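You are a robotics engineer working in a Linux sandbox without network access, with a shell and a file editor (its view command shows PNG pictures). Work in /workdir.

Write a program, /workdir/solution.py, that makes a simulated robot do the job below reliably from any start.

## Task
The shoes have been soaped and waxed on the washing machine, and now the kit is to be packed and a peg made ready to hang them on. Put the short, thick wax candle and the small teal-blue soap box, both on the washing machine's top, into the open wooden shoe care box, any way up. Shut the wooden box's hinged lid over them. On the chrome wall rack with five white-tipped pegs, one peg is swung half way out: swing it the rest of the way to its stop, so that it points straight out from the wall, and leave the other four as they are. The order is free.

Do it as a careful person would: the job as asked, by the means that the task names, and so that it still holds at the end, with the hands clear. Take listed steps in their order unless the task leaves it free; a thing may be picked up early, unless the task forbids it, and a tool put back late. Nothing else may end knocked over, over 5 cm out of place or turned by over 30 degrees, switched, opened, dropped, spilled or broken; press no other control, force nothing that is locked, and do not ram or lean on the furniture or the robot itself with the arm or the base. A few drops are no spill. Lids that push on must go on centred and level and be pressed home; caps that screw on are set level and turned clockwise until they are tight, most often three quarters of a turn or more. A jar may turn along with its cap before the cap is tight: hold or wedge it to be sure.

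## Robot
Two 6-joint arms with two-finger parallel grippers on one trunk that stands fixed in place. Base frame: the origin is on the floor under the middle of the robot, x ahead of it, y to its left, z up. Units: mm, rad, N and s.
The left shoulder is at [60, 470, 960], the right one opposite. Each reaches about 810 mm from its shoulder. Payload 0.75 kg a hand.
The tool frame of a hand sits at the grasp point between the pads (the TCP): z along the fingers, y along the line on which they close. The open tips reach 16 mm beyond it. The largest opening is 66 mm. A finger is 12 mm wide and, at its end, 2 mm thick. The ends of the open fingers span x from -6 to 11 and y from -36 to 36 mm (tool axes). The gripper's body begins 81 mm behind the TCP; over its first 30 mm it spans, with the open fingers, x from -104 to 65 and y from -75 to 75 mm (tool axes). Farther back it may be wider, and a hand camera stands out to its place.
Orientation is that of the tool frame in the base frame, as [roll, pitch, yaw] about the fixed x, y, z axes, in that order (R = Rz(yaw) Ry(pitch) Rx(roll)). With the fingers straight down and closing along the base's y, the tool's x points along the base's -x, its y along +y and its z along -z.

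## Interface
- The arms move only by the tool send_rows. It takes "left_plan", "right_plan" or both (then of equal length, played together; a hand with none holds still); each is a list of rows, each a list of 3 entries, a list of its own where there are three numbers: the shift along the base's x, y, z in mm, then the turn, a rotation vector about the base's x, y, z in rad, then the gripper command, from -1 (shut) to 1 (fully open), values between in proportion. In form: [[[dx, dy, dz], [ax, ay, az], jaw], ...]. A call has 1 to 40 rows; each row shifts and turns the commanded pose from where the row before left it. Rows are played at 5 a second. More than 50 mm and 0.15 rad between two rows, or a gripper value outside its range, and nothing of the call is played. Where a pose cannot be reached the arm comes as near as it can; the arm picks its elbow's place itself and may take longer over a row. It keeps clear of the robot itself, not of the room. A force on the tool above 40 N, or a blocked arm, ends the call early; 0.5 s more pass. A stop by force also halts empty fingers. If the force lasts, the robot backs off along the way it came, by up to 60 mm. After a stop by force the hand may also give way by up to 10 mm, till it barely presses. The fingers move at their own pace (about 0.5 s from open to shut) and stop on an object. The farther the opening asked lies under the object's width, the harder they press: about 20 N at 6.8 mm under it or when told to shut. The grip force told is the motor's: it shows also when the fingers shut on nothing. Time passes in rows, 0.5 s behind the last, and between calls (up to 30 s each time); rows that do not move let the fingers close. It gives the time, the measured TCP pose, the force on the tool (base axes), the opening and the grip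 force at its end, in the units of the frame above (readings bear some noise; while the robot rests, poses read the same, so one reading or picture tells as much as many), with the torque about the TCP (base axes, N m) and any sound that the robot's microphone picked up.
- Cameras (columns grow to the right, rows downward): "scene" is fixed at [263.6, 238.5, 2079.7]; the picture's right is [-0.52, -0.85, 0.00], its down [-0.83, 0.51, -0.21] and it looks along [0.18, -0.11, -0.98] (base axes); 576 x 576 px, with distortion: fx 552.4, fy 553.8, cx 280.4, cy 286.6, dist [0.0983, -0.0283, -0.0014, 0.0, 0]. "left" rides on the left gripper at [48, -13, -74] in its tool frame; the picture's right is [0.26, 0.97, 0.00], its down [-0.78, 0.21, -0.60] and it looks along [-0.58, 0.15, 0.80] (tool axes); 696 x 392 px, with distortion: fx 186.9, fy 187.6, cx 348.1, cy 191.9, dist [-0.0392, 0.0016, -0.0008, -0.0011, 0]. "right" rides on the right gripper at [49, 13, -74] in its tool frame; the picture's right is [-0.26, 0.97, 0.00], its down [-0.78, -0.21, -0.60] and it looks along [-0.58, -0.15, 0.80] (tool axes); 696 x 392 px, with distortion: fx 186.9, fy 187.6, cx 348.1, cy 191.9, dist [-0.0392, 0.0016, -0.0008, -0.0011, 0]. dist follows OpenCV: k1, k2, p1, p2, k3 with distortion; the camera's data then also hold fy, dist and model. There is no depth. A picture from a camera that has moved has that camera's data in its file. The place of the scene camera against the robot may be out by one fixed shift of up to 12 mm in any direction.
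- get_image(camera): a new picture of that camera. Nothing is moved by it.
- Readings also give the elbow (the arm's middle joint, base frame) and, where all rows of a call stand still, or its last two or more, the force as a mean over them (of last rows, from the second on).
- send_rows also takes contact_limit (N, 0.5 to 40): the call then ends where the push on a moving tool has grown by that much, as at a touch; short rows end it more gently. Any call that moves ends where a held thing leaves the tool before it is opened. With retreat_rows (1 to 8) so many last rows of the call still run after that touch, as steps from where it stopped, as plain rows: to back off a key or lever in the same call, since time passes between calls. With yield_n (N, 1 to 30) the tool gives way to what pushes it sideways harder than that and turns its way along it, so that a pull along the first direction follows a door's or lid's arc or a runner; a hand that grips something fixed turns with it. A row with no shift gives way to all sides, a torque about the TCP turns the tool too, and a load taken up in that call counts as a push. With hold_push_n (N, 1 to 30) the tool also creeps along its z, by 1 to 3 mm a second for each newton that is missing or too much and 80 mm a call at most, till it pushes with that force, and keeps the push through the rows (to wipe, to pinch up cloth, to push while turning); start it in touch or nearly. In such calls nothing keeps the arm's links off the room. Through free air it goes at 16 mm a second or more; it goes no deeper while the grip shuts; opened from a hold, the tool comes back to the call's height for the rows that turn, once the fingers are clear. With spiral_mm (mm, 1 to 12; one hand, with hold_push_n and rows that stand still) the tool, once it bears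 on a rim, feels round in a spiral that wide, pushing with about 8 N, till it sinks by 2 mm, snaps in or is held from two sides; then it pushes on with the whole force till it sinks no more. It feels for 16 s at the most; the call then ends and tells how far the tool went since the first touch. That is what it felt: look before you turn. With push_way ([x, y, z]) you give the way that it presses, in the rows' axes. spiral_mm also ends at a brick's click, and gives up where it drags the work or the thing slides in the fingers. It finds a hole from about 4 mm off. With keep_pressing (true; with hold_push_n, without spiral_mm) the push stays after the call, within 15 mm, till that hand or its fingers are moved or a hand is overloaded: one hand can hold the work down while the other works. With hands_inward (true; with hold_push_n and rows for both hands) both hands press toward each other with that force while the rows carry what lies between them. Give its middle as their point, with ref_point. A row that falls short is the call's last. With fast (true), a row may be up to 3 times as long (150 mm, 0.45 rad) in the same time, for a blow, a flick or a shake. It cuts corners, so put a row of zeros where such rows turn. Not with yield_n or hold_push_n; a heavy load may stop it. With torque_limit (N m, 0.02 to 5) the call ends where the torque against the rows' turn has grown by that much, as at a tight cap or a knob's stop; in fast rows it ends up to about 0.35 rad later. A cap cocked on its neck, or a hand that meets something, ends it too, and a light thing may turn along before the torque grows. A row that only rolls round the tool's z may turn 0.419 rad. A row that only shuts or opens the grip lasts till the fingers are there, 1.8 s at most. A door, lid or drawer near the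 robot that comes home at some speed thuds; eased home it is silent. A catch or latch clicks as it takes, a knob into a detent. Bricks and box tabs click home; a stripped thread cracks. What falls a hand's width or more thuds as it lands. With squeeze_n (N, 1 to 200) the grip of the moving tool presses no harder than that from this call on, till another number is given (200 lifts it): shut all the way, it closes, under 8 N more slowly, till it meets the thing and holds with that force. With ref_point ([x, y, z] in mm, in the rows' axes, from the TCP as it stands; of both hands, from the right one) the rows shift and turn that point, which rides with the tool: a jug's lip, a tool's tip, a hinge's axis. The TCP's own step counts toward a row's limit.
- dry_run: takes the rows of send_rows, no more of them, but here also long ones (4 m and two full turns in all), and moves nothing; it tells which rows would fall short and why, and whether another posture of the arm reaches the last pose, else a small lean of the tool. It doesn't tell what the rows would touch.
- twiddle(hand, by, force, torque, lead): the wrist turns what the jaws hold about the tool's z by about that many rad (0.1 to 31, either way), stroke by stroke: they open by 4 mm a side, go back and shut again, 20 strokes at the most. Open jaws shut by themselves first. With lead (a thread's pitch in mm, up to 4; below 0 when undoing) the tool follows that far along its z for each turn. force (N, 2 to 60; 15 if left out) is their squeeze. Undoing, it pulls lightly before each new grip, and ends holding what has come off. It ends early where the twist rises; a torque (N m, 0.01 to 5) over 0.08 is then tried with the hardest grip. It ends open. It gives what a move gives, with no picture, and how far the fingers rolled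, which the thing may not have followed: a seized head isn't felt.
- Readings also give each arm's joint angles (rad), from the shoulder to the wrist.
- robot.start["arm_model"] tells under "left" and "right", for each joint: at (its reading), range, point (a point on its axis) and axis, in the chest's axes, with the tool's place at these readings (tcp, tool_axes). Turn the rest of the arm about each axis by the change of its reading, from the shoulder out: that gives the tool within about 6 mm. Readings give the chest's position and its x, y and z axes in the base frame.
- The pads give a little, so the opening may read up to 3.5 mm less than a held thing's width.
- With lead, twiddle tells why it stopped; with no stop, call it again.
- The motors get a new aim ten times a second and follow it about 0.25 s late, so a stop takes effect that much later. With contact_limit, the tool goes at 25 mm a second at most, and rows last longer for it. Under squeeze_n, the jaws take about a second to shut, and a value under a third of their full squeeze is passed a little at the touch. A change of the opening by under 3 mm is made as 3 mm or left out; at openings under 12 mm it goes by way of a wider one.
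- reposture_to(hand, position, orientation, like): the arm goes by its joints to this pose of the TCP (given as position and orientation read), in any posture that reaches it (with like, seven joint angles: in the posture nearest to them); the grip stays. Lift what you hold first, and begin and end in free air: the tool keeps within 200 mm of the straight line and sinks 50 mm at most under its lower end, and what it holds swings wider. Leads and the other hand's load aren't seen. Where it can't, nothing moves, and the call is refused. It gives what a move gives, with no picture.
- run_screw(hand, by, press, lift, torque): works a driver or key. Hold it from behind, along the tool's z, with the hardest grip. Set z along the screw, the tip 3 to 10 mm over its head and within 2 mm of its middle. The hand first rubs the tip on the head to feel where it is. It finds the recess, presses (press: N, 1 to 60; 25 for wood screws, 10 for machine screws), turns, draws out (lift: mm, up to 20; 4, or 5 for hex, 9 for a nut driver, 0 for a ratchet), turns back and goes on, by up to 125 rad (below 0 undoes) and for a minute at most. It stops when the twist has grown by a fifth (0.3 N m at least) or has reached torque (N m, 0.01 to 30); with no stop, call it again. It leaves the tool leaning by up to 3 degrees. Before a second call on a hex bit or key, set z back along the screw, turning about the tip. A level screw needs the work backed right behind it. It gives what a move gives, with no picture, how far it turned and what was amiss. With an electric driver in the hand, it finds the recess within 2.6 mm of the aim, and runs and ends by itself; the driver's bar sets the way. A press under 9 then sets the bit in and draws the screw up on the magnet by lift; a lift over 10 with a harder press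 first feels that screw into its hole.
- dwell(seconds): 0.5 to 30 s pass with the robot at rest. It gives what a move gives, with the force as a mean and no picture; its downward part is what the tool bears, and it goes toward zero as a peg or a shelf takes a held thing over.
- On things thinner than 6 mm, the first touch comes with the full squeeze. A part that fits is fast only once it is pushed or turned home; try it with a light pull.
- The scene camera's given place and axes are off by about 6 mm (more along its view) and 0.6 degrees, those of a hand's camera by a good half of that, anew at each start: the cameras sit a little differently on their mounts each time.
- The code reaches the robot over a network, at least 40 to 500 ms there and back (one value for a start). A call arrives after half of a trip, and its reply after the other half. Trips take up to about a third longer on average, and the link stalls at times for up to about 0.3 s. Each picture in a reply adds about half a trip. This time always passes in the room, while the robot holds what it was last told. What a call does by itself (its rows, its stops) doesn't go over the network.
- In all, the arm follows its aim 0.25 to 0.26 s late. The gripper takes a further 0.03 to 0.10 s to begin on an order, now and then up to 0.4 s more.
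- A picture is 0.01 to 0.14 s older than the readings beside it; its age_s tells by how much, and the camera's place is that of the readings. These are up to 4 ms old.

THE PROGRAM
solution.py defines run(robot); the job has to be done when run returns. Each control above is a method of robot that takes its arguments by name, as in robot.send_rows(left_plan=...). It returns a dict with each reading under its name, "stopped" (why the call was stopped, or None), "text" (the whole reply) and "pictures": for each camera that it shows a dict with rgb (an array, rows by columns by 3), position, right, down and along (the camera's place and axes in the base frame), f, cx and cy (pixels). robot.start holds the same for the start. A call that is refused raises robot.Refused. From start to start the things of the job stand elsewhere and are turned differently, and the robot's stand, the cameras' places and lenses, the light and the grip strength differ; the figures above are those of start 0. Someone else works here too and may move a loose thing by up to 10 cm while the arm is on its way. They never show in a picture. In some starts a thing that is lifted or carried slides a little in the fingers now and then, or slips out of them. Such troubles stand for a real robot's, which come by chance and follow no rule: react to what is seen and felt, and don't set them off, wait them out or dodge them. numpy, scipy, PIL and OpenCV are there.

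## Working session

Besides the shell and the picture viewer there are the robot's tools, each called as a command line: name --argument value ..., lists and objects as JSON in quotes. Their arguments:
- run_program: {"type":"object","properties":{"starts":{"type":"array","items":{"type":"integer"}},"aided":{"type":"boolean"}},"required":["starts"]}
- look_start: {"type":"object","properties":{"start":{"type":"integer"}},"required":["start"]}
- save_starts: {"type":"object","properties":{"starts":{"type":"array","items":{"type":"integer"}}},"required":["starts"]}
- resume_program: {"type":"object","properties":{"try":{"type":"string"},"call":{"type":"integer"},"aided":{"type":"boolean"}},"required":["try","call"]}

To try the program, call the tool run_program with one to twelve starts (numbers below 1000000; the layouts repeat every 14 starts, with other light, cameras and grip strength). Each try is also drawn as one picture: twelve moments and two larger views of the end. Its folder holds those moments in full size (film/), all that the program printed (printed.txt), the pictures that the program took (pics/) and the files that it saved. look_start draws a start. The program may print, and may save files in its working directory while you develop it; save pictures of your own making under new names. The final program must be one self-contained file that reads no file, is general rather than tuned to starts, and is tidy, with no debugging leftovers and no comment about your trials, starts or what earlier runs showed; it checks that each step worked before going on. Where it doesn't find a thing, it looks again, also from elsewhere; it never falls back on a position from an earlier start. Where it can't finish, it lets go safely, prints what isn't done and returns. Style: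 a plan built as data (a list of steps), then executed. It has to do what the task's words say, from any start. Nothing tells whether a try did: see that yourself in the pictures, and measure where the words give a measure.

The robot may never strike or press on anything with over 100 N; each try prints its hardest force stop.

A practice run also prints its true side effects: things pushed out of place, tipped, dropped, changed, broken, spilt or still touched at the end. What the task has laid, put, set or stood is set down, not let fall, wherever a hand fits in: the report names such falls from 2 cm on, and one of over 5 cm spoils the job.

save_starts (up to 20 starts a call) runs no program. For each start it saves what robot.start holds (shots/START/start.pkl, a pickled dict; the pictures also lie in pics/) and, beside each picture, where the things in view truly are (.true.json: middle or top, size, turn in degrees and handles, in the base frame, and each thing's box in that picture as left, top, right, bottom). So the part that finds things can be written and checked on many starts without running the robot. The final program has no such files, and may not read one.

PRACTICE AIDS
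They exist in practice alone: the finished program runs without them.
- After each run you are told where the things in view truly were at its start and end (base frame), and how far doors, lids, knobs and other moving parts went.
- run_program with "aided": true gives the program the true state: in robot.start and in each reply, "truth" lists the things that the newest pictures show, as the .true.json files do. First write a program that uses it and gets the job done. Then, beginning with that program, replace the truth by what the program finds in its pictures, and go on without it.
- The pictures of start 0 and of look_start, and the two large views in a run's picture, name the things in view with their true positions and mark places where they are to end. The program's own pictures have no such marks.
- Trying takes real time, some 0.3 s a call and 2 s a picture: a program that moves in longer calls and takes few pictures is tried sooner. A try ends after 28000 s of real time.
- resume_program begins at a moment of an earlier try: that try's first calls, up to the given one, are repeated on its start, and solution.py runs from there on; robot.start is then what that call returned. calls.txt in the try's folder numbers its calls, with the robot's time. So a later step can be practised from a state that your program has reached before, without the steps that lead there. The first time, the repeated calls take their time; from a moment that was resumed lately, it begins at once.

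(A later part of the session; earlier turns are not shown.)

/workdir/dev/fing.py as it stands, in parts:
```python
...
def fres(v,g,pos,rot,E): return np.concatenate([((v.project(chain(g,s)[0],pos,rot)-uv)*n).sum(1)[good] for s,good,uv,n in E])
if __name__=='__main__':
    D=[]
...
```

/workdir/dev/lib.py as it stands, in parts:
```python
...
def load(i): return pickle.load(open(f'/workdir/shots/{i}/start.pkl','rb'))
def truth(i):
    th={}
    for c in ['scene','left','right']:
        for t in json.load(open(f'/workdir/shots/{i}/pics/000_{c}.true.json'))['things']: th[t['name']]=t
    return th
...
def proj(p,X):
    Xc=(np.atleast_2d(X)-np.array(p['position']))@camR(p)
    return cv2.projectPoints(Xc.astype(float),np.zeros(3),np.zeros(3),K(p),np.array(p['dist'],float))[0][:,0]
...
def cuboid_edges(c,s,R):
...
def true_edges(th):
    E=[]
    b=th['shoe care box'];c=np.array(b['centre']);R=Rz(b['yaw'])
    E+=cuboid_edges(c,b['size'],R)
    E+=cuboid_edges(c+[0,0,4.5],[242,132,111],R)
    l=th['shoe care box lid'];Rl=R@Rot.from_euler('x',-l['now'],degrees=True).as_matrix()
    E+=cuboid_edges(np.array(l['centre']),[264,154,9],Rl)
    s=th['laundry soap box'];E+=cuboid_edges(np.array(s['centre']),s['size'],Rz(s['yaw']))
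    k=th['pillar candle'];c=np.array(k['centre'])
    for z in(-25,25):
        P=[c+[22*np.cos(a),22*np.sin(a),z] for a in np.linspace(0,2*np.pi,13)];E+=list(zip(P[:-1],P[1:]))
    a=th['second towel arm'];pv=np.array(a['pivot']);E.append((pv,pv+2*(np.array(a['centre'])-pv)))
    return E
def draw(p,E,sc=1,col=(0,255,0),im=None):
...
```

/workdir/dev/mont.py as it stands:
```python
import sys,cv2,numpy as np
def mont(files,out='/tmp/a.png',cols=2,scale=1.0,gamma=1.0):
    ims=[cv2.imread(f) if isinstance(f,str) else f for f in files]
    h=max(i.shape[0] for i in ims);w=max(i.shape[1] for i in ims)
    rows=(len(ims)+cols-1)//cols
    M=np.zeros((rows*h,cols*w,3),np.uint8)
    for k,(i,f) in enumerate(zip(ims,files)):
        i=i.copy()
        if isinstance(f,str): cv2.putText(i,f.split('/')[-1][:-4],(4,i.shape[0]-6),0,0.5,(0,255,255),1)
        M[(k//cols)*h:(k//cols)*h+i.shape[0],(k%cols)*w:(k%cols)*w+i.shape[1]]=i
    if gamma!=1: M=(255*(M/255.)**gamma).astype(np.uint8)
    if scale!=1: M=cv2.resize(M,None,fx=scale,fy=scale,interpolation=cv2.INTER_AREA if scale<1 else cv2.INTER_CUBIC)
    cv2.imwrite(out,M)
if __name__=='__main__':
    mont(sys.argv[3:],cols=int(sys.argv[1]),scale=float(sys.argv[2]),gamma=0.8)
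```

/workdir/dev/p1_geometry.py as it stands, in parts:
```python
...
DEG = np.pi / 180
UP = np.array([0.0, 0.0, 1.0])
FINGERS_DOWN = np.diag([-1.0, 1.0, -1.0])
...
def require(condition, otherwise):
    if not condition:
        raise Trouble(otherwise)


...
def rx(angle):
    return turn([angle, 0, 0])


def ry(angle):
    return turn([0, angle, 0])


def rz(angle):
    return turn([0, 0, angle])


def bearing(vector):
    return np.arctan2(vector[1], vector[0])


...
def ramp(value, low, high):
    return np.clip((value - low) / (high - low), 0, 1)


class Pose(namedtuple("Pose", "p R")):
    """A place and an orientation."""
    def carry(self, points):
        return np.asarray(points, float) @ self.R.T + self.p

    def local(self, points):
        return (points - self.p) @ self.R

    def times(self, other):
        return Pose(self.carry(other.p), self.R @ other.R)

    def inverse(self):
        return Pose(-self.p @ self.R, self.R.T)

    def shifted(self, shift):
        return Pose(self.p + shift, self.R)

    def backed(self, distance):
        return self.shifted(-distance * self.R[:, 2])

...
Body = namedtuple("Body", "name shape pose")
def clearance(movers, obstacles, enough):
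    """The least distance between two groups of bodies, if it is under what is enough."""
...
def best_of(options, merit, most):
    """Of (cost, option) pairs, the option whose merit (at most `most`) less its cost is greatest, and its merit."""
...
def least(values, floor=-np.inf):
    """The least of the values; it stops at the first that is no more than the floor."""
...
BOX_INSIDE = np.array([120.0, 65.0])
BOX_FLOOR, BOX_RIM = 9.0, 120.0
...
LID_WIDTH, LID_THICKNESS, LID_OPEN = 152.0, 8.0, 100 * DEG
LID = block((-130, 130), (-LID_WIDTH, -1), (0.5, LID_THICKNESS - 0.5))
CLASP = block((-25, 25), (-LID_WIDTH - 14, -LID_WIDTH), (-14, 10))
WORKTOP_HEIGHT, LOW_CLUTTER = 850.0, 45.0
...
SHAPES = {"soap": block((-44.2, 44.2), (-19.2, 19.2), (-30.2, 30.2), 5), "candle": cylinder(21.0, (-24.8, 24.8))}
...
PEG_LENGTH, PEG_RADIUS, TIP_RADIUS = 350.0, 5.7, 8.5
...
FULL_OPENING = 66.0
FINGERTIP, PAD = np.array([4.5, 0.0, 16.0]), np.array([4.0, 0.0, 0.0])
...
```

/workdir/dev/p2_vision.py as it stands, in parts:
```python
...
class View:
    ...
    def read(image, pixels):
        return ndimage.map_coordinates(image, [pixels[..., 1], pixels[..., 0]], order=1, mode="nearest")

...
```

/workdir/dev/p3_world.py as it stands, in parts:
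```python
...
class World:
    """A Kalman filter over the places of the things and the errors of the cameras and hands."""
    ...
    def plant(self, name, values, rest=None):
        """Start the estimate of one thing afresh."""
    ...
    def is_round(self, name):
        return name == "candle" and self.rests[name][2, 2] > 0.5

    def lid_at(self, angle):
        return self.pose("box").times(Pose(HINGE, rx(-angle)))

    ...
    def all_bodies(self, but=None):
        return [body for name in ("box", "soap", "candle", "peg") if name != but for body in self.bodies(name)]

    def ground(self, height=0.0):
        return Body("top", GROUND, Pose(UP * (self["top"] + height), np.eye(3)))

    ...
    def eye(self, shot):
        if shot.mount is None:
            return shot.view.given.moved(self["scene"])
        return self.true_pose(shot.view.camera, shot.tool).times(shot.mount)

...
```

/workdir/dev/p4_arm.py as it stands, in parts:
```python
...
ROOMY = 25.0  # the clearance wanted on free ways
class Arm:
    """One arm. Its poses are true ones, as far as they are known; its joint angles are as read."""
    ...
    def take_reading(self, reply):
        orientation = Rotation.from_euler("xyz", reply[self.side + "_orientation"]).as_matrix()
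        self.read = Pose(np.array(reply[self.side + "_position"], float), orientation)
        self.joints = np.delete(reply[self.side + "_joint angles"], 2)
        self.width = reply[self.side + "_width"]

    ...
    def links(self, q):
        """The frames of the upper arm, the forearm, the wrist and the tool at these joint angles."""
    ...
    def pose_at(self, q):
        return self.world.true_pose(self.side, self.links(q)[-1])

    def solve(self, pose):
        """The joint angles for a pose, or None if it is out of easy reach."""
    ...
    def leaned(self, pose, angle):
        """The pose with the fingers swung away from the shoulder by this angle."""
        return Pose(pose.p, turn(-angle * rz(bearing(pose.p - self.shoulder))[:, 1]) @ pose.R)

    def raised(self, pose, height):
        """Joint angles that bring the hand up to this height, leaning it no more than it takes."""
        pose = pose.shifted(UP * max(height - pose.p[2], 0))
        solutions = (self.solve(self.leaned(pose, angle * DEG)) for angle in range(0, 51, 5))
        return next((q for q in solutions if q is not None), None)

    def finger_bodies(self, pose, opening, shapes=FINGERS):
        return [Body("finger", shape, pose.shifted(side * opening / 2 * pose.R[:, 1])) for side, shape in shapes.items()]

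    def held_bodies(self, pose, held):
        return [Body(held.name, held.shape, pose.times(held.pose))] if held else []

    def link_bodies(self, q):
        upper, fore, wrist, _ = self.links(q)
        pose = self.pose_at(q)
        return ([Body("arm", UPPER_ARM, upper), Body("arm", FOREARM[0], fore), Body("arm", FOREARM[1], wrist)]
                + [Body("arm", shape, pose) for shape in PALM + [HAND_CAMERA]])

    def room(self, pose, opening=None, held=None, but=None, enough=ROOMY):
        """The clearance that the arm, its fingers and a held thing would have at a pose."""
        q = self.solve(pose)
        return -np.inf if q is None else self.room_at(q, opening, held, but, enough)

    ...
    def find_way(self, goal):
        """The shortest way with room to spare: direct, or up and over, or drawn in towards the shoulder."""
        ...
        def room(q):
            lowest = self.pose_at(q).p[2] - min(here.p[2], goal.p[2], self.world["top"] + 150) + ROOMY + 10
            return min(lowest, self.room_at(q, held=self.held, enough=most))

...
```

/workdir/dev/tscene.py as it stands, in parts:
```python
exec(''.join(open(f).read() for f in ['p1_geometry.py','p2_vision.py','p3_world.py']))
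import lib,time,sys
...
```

```bash
cd /workdir/dev; cat > p5_plans.py <<'E'


# ---------------------------------------------------------------- how to take hold

SNUG = 14.0  # the clearance wanted where the hand goes in between things
GRIP_DEPTH, RELEASE_SLACK, SPOT_HOVER = 12.0, 14.0, 140.0
LID_PUSH_RADIUS, PEG_GRIP, PEG_HOVER = 128.0, 22.0, 110.0
PEG_OVERSWING = 12 * DEG  # how far beyond straight out the stop is felt for

# The tool's pose in the thing's frame, the thing as it will sit in the hand, its width, and the opening to come with.
Grasp = namedtuple("Grasp", "tool held width opening")


def twist(arm, pose, yaw):
    """By how many degrees a hand of this yaw is turned from its easiest."""
    return abs((yaw - bearing(pose.p - arm.shoulder) + np.pi) % (2 * np.pi) - np.pi) / DEG


def plan_grasp(arm, name):
    """The most upright grasp across a thing's narrow side that leaves the hand room."""
    world = arm.world
    thing, half = world.pose(name), SHAPES[name].high
    across = min((k for k in range(3) if abs(thing.R[2, k]) < 0.5), key=lambda k: half[k])
    width = 2 * half[across] + 2
    yaws = bearing(thing.R[:, across]) + np.arange(90, 450, 15 if world.is_round(name) else 180) * DEG
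    point = thing.p + UP * (abs(thing.R[2]) @ half - GRIP_DEPTH)
    options = [(0.15 * abs(pitch) + 0.25 * abs(roll) + 0.012 * twist(arm, thing, yaw) + 0.02 * (FULL_OPENING - opening),
                (yaw, pitch * DEG, roll * DEG, opening))
               for yaw in yaws for pitch in range(-40, 41, 10) for roll in range(-30, 31, 6)
               for opening in {min(width + slack, FULL_OPENING) for slack in (13, 19, 26)}]

    def grasp_of(option):
        yaw, pitch, roll, opening = option
        tool, square = (Pose(point, rz(yaw) @ FINGERS_DOWN @ rx(r) @ ry(pitch)).times(Pose(-PAD, np.eye(3)))
                        for r in (roll, 0))
        held = Body(name, SHAPES[name], square.inverse().times(thing))
        return Grasp(thing.inverse().times(tool), held, width, opening)

    def merit(option, floor):
        most = min(SNUG, (option[-1] - width) / 2 + 3)
        return grasp_room(arm, grasp_of(option), most, floor) if most > floor else most

    option, spare = best_of(options, merit, SNUG)
    require(spare > 0, f"there is no room to take the {name}")
    return grasp_of(option), spare


def grasp_room(arm, grasp, most, floor=-np.inf):
    tool = arm.world.pose(grasp.held.name).times(grasp.tool)
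    return least((arm.room(tool.backed(d), grasp.opening, grasp.held if d > 30 else None, grasp.held.name, most)
                  for d in (0, 80, 35, 17, 57)), floor)


def plan_spot(arm, opening, leave_room):
    """Where and how to set the held thing down in the box: the tool's pose in the box's frame."""
    world, held = arm.world, arm.held
    box = world.pose("box")
    far = -np.sign(box.local(arm.shoulder)[0])
    thing_up = held.pose.R @ world.rests[held.name][2]
    held_pitch = np.arctan2(thing_up[0], -thing_up[2])
    options = []
    for yaw, pitch, lean in itertools.product(world["box"][2] + np.arange(0, 360, 15) * DEG,
                                              {round(share * held_pitch, 2) for share in (0, 0.5, 1)}, (0, 7, 14, 21)):
        turned = box.R.T @ arm.leaned(Pose(box.p, rz(yaw) @ FINGERS_DOWN @ ry(pitch)), lean * DEG).R
        tool = Pose(np.zeros(3), turned)
        corners = tool.times(held.pose).carry(held.shape.corners)
        height = BOX_FLOOR + 2 - corners[:, 2].min()
        points = np.vstack([corners] + [b.pose.carry(b.shape.edge) for b in arm.finger_bodies(tool, opening)])
        rise = (BOX_RIM - height - points[:, 2]) / turned[2, 2]
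        points = np.vstack([points[rise < 0], (points + rise[:, None] * turned[:, 2])[rise < 0]])[:, :2]
        low, high = -BOX_INSIDE + SNUG - points.min(0), BOX_INSIDE - SNUG - points.max(0)
        if np.any(high - low < -2 * (SNUG - 4)):
            continue
        low, high = np.minimum(low, (low + high) / 2), np.maximum(high, (low + high) / 2)
        cost = 0.2 * np.arccos(min((turned @ thing_up)[2], 1)) / DEG + 0.05 * lean + 0.005 * twist(arm, box, yaw)
        for x, y, drop in itertools.product(np.linspace(low[0] - 3, high[0] + 3, 9),
                                            np.linspace(low[1], high[1], 1 + int(min((high[1] - low[1]) / 6, 3))),
                                            (0, 7, 14)):
            options.append((cost + 0.5 * drop + 0.08 * leave_room * max(45 - far * x, 0),
                            Pose(np.array([x, y, height + drop]), turned)))

    def merit(spot, floor):
        return spot_room(arm, spot, opening, floor)

    spot, spare = best_of(options, merit, SNUG)
    require(spare > 1, f"there is no room for the {held.name} in the box")
    return spot, spare


def spot_room(arm, spot, opening, floor=-np.inf):
    tool = arm.world.pose("box").times(spot)
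    return least((arm.room(tool.backed(d), opening, arm.held if d else None, enough=SNUG)
                  for d in (0, SPOT_HOVER, 16, 70, 42, 105)), floor)


def plan_lid(arm):
    """Poses that bring the shut fingertips in behind the lid and carry it down along its arc."""
    world = arm.world
    angles = np.linspace(world["lid"], 0, 2 + int(max(world["lid"], 0) / (8 * DEG)))
    behind = world.lid_at(min(angles[0], 90 * DEG)).R[:, 2]
    others = [b for b in world.all_bodies() if b.shape is not LID] + [world.ground(LOW_CLUTTER)]

    def poses_of(option):
        offset, yaw, lean, run_up = option
        poses = []
        for angle in angles:
            point = world.lid_at(angle).carry([offset, -LID_PUSH_RADIUS, LID_THICKNESS])
            pose = Pose(point, rz(bearing(point - arm.shoulder) + yaw) @ FINGERS_DOWN)
            poses.append(arm.leaned(pose, lean * ramp(angle, -30 * DEG, 70 * DEG)).times(Pose(-FINGERTIP, np.eye(3))))
        return [poses[0].shifted(run_up * behind)] + poses

    def rooms(poses):
        yield arm.room(poses[0], 0)
        for angle, pose in zip(angles, poses[1:]):
            q = arm.solve(pose)
            lids = [Body("lid", shape, world.lid_at(max(angle - ahead * DEG, 0)))
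                    for ahead in (0, 12, 24) for shape in (LID, CLASP)]
            yield -np.inf if q is None else clearance(arm.link_bodies(q), others + lids, ROOMY)
        yield ROOMY if arm.raised(poses[0], world["top"] + 320) is not None else 0

    options = [(0.04 * abs(offset) + 0.02 * abs(yaw) + 0.1 * lean + 0.03 * run_up, (offset, yaw * DEG, lean * DEG, run_up))
               for offset in (-90, -60, 60, 90) for yaw in range(-90, 91, 30)
               for lean in range(0, 51, 10) for run_up in (50, 70, 90)]
    option, spare = best_of(options, lambda option, floor: least(rooms(poses_of(option)), floor), ROOMY)
    require(spare > 5, "there is no room to shut the lid")
    return poses_of(option), spare


def peg_grasp(arm, style, swung=0.0):
    """The level hand with one finger over the peg and one under it, once the peg has swung by this much."""
    peg, (skew, roll) = arm.world.pose("peg"), style
    pivot = peg.carry([PEG_LENGTH, 0, 0])
    point = pivot + rz(swung) @ (peg.carry([PEG_GRIP, 0, 0]) - pivot)
    return Pose(point, rz(bearing(point - arm.shoulder) + skew) @ ry(90 * DEG) @ rz(roll)).times(Pose(-PAD, np.eye(3)))


def plan_swing(arm, sense):
    """The way of holding the peg with which this arm swings it farthest, and by how much."""
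    swings = np.arange(0, max(PEG_OVERSWING - sense * arm.world["peg"][3], 0) + 2 * DEG, 2 * DEG)

    def span(style):
        grasp = peg_grasp(arm, style)
        if min(arm.room(grasp.backed(d), FULL_OPENING, but="peg") for d in (PEG_HOVER, PEG_HOVER / 2)) < SNUG:
            return -1.0
        reached = -1.0
        for swung in swings:
            pose = peg_grasp(arm, style, sense * swung)
            rod = rz(arm.world["peg"][3] + sense * swung)[:, 0]
            if rod @ pose.R[:, 2] < -0.1 or arm.room(pose, FULL_OPENING, but="peg") < SNUG:
                break
            reached = swung
        return reached

    styles = itertools.product(np.array([24, -24, 19, -19, 30, -30, 14, -14, 38, -38]) * DEG, (90 * DEG, -90 * DEG))
    return max(((style, span(style)) for style in styles), key=lambda pair: pair[1])
E
cat > tplan.py <<'E'
exec(''.join(open(f).read() for f in ['p1_geometry.py','p2_vision.py','p3_world.py','p4_arm.py','p5_plans.py']))
import lib,time,sys
np.set_printoptions(precision=0,suppress=True,linewidth=200)
class Fake:
    def __init__(s,start): s.start=start
def put(arm,pose):
    q=arm.solve(pose); arm.joints=q; arm.read=arm.aim=pose
def way(arm,goal):
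    t=time.time()
    try: w=arm.find_way(goal)
    except Trouble as e: put(arm,goal); return 'FAIL '+str(e)
    r=min(arm.room(p,held=arm.held) for p in w); put(arm,goal)
    return f'way({len(w)},{r:.0f},zmax{max(p.p[2] for p in w):.0f},{time.time()-t:.1f}s)'
def desc(p): return f'{p.p} yaw{bearing(-p.R[:,0])/DEG:.0f} pit{np.arcsin(p.R[2,0])/DEG:.0f} rol{np.arcsin(p.R[2,1])/DEG:.0f}'
def planted(i):
    s=lib.load(i); th=lib.truth(i); w=World()
    b=th['shoe care box']; w.plant('box',np.r_[b['centre'][:2],b['yaw']*DEG])
    for n,k in(('soap','laundry soap box'),('candle','pillar candle')): w.plant(n,np.r_[th[k]['centre'][:2],th[k]['yaw']*DEG,0],np.eye(3))
    w.plant('peg',np.r_[np.array(th['second towel arm']['pivot'])+[-247.5,247.5,0],-45*DEG])
    return s,w
if __name__=='__main__':
  for i in map(int,sys.argv[1:]):
    s,w=planted(i); arm=Arm(Fake(s),w,'left'); right=Arm(Fake(s),w,'right'); print('==',i)
    try:
      for name in('soap','candle'):
        t=time.time(); g,sp=plan_grasp(arm,name); tool=w.pose(name).times(g.tool); arm.width=g.opening
        d=next((d for d in(80,110,150,190,230) if arm.room(tool.backed(d),g.opening)>=ROOMY),80)
        print(name,'grasp',desc(tool),f'op{g.opening:.0f} spare{sp:.0f} {time.time()-t:.1f}s hover{d}',way(arm,tool.backed(d)))
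        arm.held=g.held; arm.width=g.width; w.known.discard(name); put(arm,tool.backed(80))
        t=time.time(); spot,sp=plan_spot(arm,g.width+RELEASE_SLACK,name=='soap'); tool=w.pose('box').times(spot)
        print('   spot',spot.p,desc(tool),f'spare{sp:.0f} {time.time()-t:.1f}s',way(arm,tool.backed(SPOT_HOVER)))
        th=tool.times(arm.held.pose); w.plant(name,np.r_[th.p[:2],bearing(th.R[:,0]),9],np.eye(3)); arm.held=None
      t=time.time(); poses,sp=plan_lid(arm); arm.width=0
      print('lid',desc(poses[0]),'->',desc(poses[-1]),f'spare{sp:.0f} {time.time()-t:.1f}s',way(arm,poses[0]))
      put(arm,poses[-1].backed(70)); w.plant('lid',0); arm.width=66
      t=time.time(); st,sw=plan_swing(arm,1); print('peg',np.array(st)/DEG,round(sw/DEG),f'{time.time()-t:.1f}s',way(arm,peg_grasp(arm,st).backed(PEG_HOVER)))
    except Trouble as e: print('TROUBLE',e)
E
export OMP_NUM_THREADS=1 OPENBLAS_NUM_THREADS=1; (python3 tplan.py 0 1 2 3 4 5 6 > /tmp/t1 2>&1 & python3 tplan.py 7 8 9 10 11 12 13 > /tmp/t2 2>&1; wait; cat /tmp/t1 /tmp/t2)
```

```text
== 0
soap grasp [406. 380. 898.] yaw-6 pit0 rol-24 op66 spare13 0.1s hover80 way(28,25,zmax1152,0.0s)
   spot [-47.  -8.  63.] [491. 255. 913.] yaw86 pit3 rol-6 spare14 0.2s way(55,25,zmax1070,0.2s)
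candle grasp [311. 388. 889.] yaw-15 pit-20 rol0 op66 spare14 0.2s hover80 way(66,25,zmax1079,0.2s)
   spot [ 39. -26.  54.] [407. 280. 904.] yaw86 pit0 rol0 spare13 2.8s way(58,25,zmax1072,0.2s)
lid [ 346.   97. 1111.] yaw-48 pit0 rol0 -> [362. 306. 994.] yaw-29 pit0 rol0 spare25 0.0s way(53,25,zmax1200,0.4s)
peg [19. 90.] 58 0.4s way(44,25,zmax1165,0.1s)
== 1
soap grasp [511. 386. 898.] yaw41 pit0 rol0 op66 spare14 0.0s hover80 way(36,25,zmax1154,0.1s)
   spot [-46.  -7.  64.] [443. 227. 914.] yaw90 pit4 rol-6 spare14 0.2s way(37,25,zmax1130,0.2s)
candle grasp [321. 382. 888.] yaw60 pit0 rol0 op66 spare14 0.1s hover80 way(38,25,zmax1051,0.1s)
   spot [ 39. -25.  56.] [358. 245. 906.] yaw90 pit0 rol0 spare14 1.1s way(35,25,zmax1070,0.1s)
lid [ 336.   61. 1111.] yaw-83 pit-9 rol5 -> [338. 267. 994.] yaw-66 pit-3 rol1 spare25 0.1s way(58,25,zmax1173,0.5s)
peg [19. 90.] 58 0.4s way(41,25,zmax1165,0.1s)
== 2
soap grasp [560. 299. 898.] yaw106 pit0 rol0 op66 spare14 0.0s hover80 way(61,25,zmax1158,0.1s)
   spot [-46.  -6.  64.] [466. 146. 914.] yaw90 pit5 rol-5 spare14 0.2s way(34,25,zmax1130,0.2s)
candle grasp [410. 274. 889.] yaw-60 pit-20 rol0 op66 spare14 0.3s hover80 way(65,25,zmax1070,0.2s)
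   spot [ 39. -26.  54.] [381. 166. 904.] yaw90 pit0 rol0 spare13 2.7s way(63,25,zmax1071,0.2s)
lid [ 329.  -52. 1110.] yaw-25 pit-26 rol-14 -> [333. 192. 994.] yaw-16 pit-8 rol-4 spare25 0.4s way(40,25,zmax1200,0.1s)
peg [14. 90.] 52 0.3s way(34,25,zmax1167,0.0s)
== 3
soap grasp [510. 289. 899.] yaw-7 pit-9 rol-24 op66 spare14 0.2s hover80 way(32,25,zmax1154,0.0s)
   spot [ 0. -9. 66.] [455. 144. 916.] yaw-97 pit0 rol0 spare7 5.3s way(75,18,zmax1200,0.6s)
candle grasp [304. 293. 888.] yaw-91 pit-10 rol6 op66 spare14 0.6s hover190 way(65,22,zmax1172,0.6s)
   spot [-84.   0.  52.] [372. 163. 902.] yaw173 pit0 rol0 spare3 11.0s FAIL there is no free way
lid [ 419.  314. 1111.] yaw-30 pit0 rol0 -> [393. 106. 994.] yaw-48 pit0 rol0 spare25 0.0s way(52,25,zmax1230,0.2s)
peg [14. 90.] 52 0.3s way(71,25,zmax1182,0.1s)
== 4
soap grasp [402. 325. 898.] yaw-0 pit0 rol-24 op53 spare4 0.5s hover80 way(29,25,zmax1152,0.0s)
   spot [-18.  -3.  64.] [525. 177. 914.] yaw102 pit5 rol-5 spare13 0.6s way(72,14,zmax1130,0.2s)
candle grasp [300. 304. 888.] yaw-75 pit0 rol0 op66 spare14 0.1s hover80 way(69,15,zmax1082,0.3s)
   spot [83.  0. 49.] [428. 205. 899.] yaw162 pit0 rol0 spare4 2.8s way(46,25,zmax1039,0.1s)
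lid [ 394.   30. 1111.] yaw-46 pit-20 rol-0 -> [468. 245. 994.] yaw-29 pit-6 rol-0 spare25 0.1s way(51,25,zmax1230,0.3s)
peg [14. 90.] 52 0.4s way(62,25,zmax1172,0.1s)
== 5
soap grasp [448. 339. 898.] yaw-6 pit0 rol-24 op53 spare10 0.3s hover80 way(27,25,zmax1152,0.0s)
   spot [-46.  -6.  64.] [437. 226. 914.] yaw90 pit4 rol-6 spare14 0.2s way(44,25,zmax1070,0.2s)
candle grasp [308. 339. 889.] yaw-75 pit-20 rol0 op66 spare14 0.5s hover80 way(66,25,zmax1053,0.2s)
   spot [ 39. -26.  54.] [352. 246. 904.] yaw90 pit0 rol0 spare13 3.0s way(63,25,zmax1070,0.3s)
lid [ 304.   59. 1111.] yaw-56 pit0 rol0 -> [304. 268. 994.] yaw-40 pit0 rol0 spare25 0.0s way(58,25,zmax1230,0.2s)
peg [19. 90.] 58 0.4s way(38,25,zmax1165,0.1s)
== 6
soap grasp [437. 333. 899.] yaw-74 pit-10 rol0 op66 spare14 0.0s hover80 way(34,25,zmax1153,0.1s)
   spot [-41.  -9.  66.] [411. 201. 916.] yaw90 pit0 rol0 spare14 0.4s way(59,15,zmax1071,0.3s)
candle grasp [282. 377. 888.] yaw-30 pit0 rol0 op66 spare14 0.0s hover80 way(59,16,zmax1056,0.1s)
   spot [ 39. -25.  56.] [331. 217. 906.] yaw90 pit0 rol0 spare14 1.1s way(49,25,zmax1070,0.2s)
lid [ 309.   33. 1111.] yaw-87 pit-9 rol5 -> [311. 239. 994.] yaw-72 pit-3 rol1 spare25 0.1s way(56,25,zmax1230,0.3s)
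peg [24. 90.] 58 0.5s way(41,25,zmax1165,0.1s)
== 7
soap grasp [478. 278. 899.] yaw-82 pit-10 rol0 op66 spare14 0.0s hover80 way(39,25,zmax1155,0.1s)
   spot [-45.  -9.  68.] [465. 144. 918.] yaw90 pit-0 rol-5 spare14 0.4s way(62,25,zmax1130,0.5s)
candle grasp [390. 310. 888.] yaw-30 pit0 rol0 op66 spare14 0.0s hover80 way(57,25,zmax1070,0.2s)
   spot [ 39. -25.  56.] [381. 160. 906.] yaw90 pit0 rol0 spare14 1.0s way(43,25,zmax1070,0.1s)
lid [ 330.  -57. 1110.] yaw-25 pit-26 rol-14 -> [333. 187. 994.] yaw-16 pit-8 rol-4 spare25 0.5s way(40,25,zmax1230,0.2s)
peg [14. 90.] 52 0.3s way(34,25,zmax1167,0.1s)
== 8
soap grasp [414. 375. 898.] yaw-0 pit0 rol-30 op66 spare14 0.2s hover80 way(35,25,zmax1151,0.2s)
   spot [ 41. -11.  59.] [459. 207. 909.] yaw-106 pit0 rol0 spare12 0.2s way(85,15,zmax1230,0.6s)
candle grasp [324. 377. 886.] yaw54 pit19 rol-18 op66 spare13 4.2s hover80 way(105,16,zmax1176,1.0s)
   spot [-39. -22.  54.] [379. 218. 904.] yaw-106 pit0 rol0 spare14 1.8s FAIL there is no free way
lid [ 413.  395. 1111.] yaw-20 pit0 rol0 -> [355. 193. 994.] yaw-43 pit0 rol0 spare25 0.0s way(47,25,zmax1170,0.2s)
peg [19. 90.] 58 0.3s way(48,25,zmax1165,0.1s)
== 9
soap grasp [434. 364. 898.] yaw25 pit0 rol0 op66 spare14 0.0s hover80 way(30,25,zmax1153,0.0s)
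   spot [-46.  -6.  64.] [466. 192. 914.] yaw90 pit4 rol-5 spare14 0.2s way(38,25,zmax1070,0.1s)
candle grasp [322. 319. 889.] yaw-45 pit-20 rol0 op66 spare14 0.2s hover80 way(69,25,zmax1057,0.1s)
   spot [ 39. -26.  54.] [381. 212. 904.] yaw90 pit0 rol0 spare13 2.8s way(64,25,zmax1070,0.2s)
lid [ 359.   10. 1111.] yaw-53 pit-20 rol0 -> [362. 235. 994.] yaw-38 pit-6 rol-0 spare25 0.1s way(45,25,zmax1200,0.2s)
peg [19. 90.] 58 0.4s way(40,25,zmax1165,0.1s)
== 10
soap grasp [478. 281. 898.] yaw-13 pit0 rol-24 op59 spare11 0.2s hover80 way(34,25,zmax1154,0.1s)
   spot [-45.  -6.  64.] [437. 161. 914.] yaw93 pit5 rol-5 spare14 0.2s way(45,25,zmax1070,0.2s)
candle grasp [327. 341. 888.] yaw-30 pit0 rol0 op66 spare14 0.0s hover80 way(50,25,zmax1052,0.1s)
   spot [ 39. -25.  56.] [352. 176. 906.] yaw93 pit0 rol0 spare14 1.2s way(48,25,zmax1070,0.1s)
lid [ 306.  -28. 1110.] yaw-121 pit-10 rol17 -> [297. 196. 994.] yaw-109 pit-3 rol5 spare25 0.3s way(53,25,zmax1200,0.2s)
peg [14. 90.] 52 0.3s way(42,25,zmax1168,0.1s)
== 11
soap grasp [481. 386. 899.] yaw-22 pit-10 rol-12 op66 spare14 0.1s hover110 way(23,25,zmax1152,0.0s)
   spot [41. -9. 66.] [446. 213. 916.] yaw-93 pit0 rol0 spare12 1.0s way(66,16,zmax1230,0.5s)
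candle grasp [340. 361. 886.] yaw126 pit19 rol18 op66 spare14 3.4s hover80 way(103,23,zmax1176,1.2s)
   spot [-39. -22.  54.] [366. 205. 904.] yaw-93 pit0 rol0 spare14 2.1s way(97,24,zmax1201,0.8s)
lid [ 358.  383. 1111.] yaw-25 pit0 rol0 -> [347. 174. 994.] yaw-46 pit0 rol0 spare25 0.0s way(46,25,zmax1171,0.3s)
peg [19. 90.] 58 0.4s way(49,25,zmax1165,0.1s)
== 12
soap grasp [396. 387. 898.] yaw-16 pit0 rol-6 op66 spare14 0.0s hover80 way(26,25,zmax1152,0.0s)
   spot [-45.  -5.  64.] [439. 243. 914.] yaw105 pit5 rol-4 spare14 0.2s way(43,25,zmax1070,0.2s)
candle grasp [306. 401. 888.] yaw-15 pit0 rol0 op66 spare14 0.0s hover80 way(47,25,zmax1052,0.1s)
   spot [ 39. -25.  56.] [353. 240. 906.] yaw105 pit0 rol0 spare14 1.1s way(48,25,zmax1070,0.2s)
lid [ 384.   40. 1111.] yaw-50 pit-20 rol0 -> [328. 258. 994.] yaw-38 pit-6 rol-0 spare25 0.1s way(51,25,zmax1200,0.2s)
peg [19. 90.] 58 0.4s way(37,25,zmax1165,0.1s)
== 13
soap grasp [432. 340. 898.] yaw4 pit0 rol-24 op59 spare10 0.2s hover80 way(28,25,zmax1151,0.0s)
   spot [-46.  -6.  64.] [431. 226. 914.] yaw90 pit4 rol-6 spare14 0.2s way(46,25,zmax1070,0.2s)
candle grasp [313. 342. 889.] yaw-75 pit-20 rol0 op66 spare14 0.4s hover80 way(66,25,zmax1053,0.2s)
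   spot [ 39. -26.  54.] [346. 246. 904.] yaw90 pit0 rol0 spare13 2.6s way(62,25,zmax1070,0.2s)
lid [ 297.   59. 1111.] yaw-57 pit0 rol0 -> [298. 268. 994.] yaw-40 pit0 rol0 spare25 0.0s way(57,25,zmax1230,0.2s)
peg [19. 90.] 58 0.4s way(38,25,zmax1165,0.1s)
```

```bash
cd /workdir/dev; cat > dbg1.py <<'E'
from tplan import *
def why(arm,pose,opening,held=None):
    q=arm.solve(pose)
    if q is None: return 'noik'
    w=arm.world; names=['upper','fore','wrist','rail','bracket','neck','cam','f1','f2','held']
    B=arm.link_bodies(q)+arm.finger_bodies(pose,opening)+arm.held_bodies(pose,held)
    O=w.all_bodies(); on=['hingewall','front','end1','end2','bottom','lid']+[b.name for b in O[6:]]
    r=sorted((round(clearance([b],[o],40)),n,m) for b,n in zip(B,names) for o,m in zip(O,on) if not(n=='held' and m=='bottom'))
    return ' '.join(f'{a}:{b}/{c}' for a,b,c in r[:3])
if __name__=='__main__':
    s,w=planted(3); arm=Arm(Fake(s),w,'left')
    for u in(-45,0,45):
        for lean in(0,10):
            p=arm.leaned(w.pose('box').times(Pose(np.array([u,-9,59.]),rz(-90*DEG)@FINGERS_DOWN)),lean*DEG)
            print(u,lean,[why(arm,p.backed(d),54) for d in(0,70,140)])
E
python3 dbg1.py; python3 - <<'E'
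exec(''.join(open(f).read() for f in ['/workdir/dev/p1_geometry.py','/workdir/dev/p2_vision.py','/workdir/dev/p3_world.py','/workdir/dev/p4_arm.py']))
import sys; sys.path.insert(0,'/workdir/dev')
import lib,pickle
from mont import mont
class Fake:
    def __init__(s,start): s.start=start
def overlay(p,arm,q,sc,box):
    E=[]
    for b in arm.link_bodies(q)+arm.finger_bodies(arm.pose_at(q),arm.width):
        if b.name=='arm': E+=lib.cuboid_edges(b.pose.carry(b.shape.middle),b.shape.high-b.shape.low,b.pose.R)
    p={k:(np.array(v) if isinstance(v,list) else v) for k,v in p.items()}
    im=lib.draw(p,E,sc); c=(lib.proj(p,arm.links(q)[-1].backed(170).p)[0]*sc).astype(int)
    im=cv2.copyMakeBorder(im,400,400,400,400,0); return im[c[1]+400-box:c[1]+400+box,c[0]+400-box:c[0]+400+box]
ims=[]
for i in(8,7):
    s=lib.load(i); arm=Arm(Fake(s),World(),'left'); ims.append(overlay(s['pictures']['scene'],arm,arm.joints,2.2,340))
L=pickle.load(open('/workdir/runs/004_start12/log.pkl','rb'))[0]
sc=[l for l in L if l[0]=='scene']
for c,r,rd in (sc[2],sc[-1]):
    arm.take_reading(rd); ims.append(overlay(r['pictures']['scene'],arm,arm.joints,2.2,340))
mont(ims,cols=2,gamma=0.55)
E
```

```text
-45 0 ['4:wrist/lid 11:cam/hingewall 20:bracket/front', '34:cam/lid 39:wrist/lid 40:bracket/bottom', '40:bracket/bottom 40:bracket/candle 40:bracket/end1']
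-45 10 ['-1:wrist/lid 1:cam/hingewall 5:rail/end2', '18:cam/lid 26:f1/end2 36:wrist/lid', '23:cam/lid 40:bracket/bottom 40:bracket/candle']
0 0 ['5:fore/lid 6:wrist/lid 11:cam/hingewall', '30:wrist/lid 34:cam/lid 38:fore/lid', '20:rail/peg 40:bracket/bottom 40:bracket/candle']
0 10 ['-3:wrist/lid 2:cam/hingewall 7:fore/lid', '19:cam/lid 33:wrist/lid 40:bracket/bottom', '25:cam/lid 40:bracket/bottom 40:bracket/candle']
45 0 ['-2:fore/lid 7:wrist/lid 11:cam/hingewall', '3:fore/lid 7:wrist/peg 13:neck/peg', 'noik']
45 10 ['-3:fore/lid -3:wrist/lid 2:cam/hingewall', '20:cam/lid 27:wrist/lid 39:fore/lid', '12:rail/peg 26:cam/lid 36:f2/peg']
```

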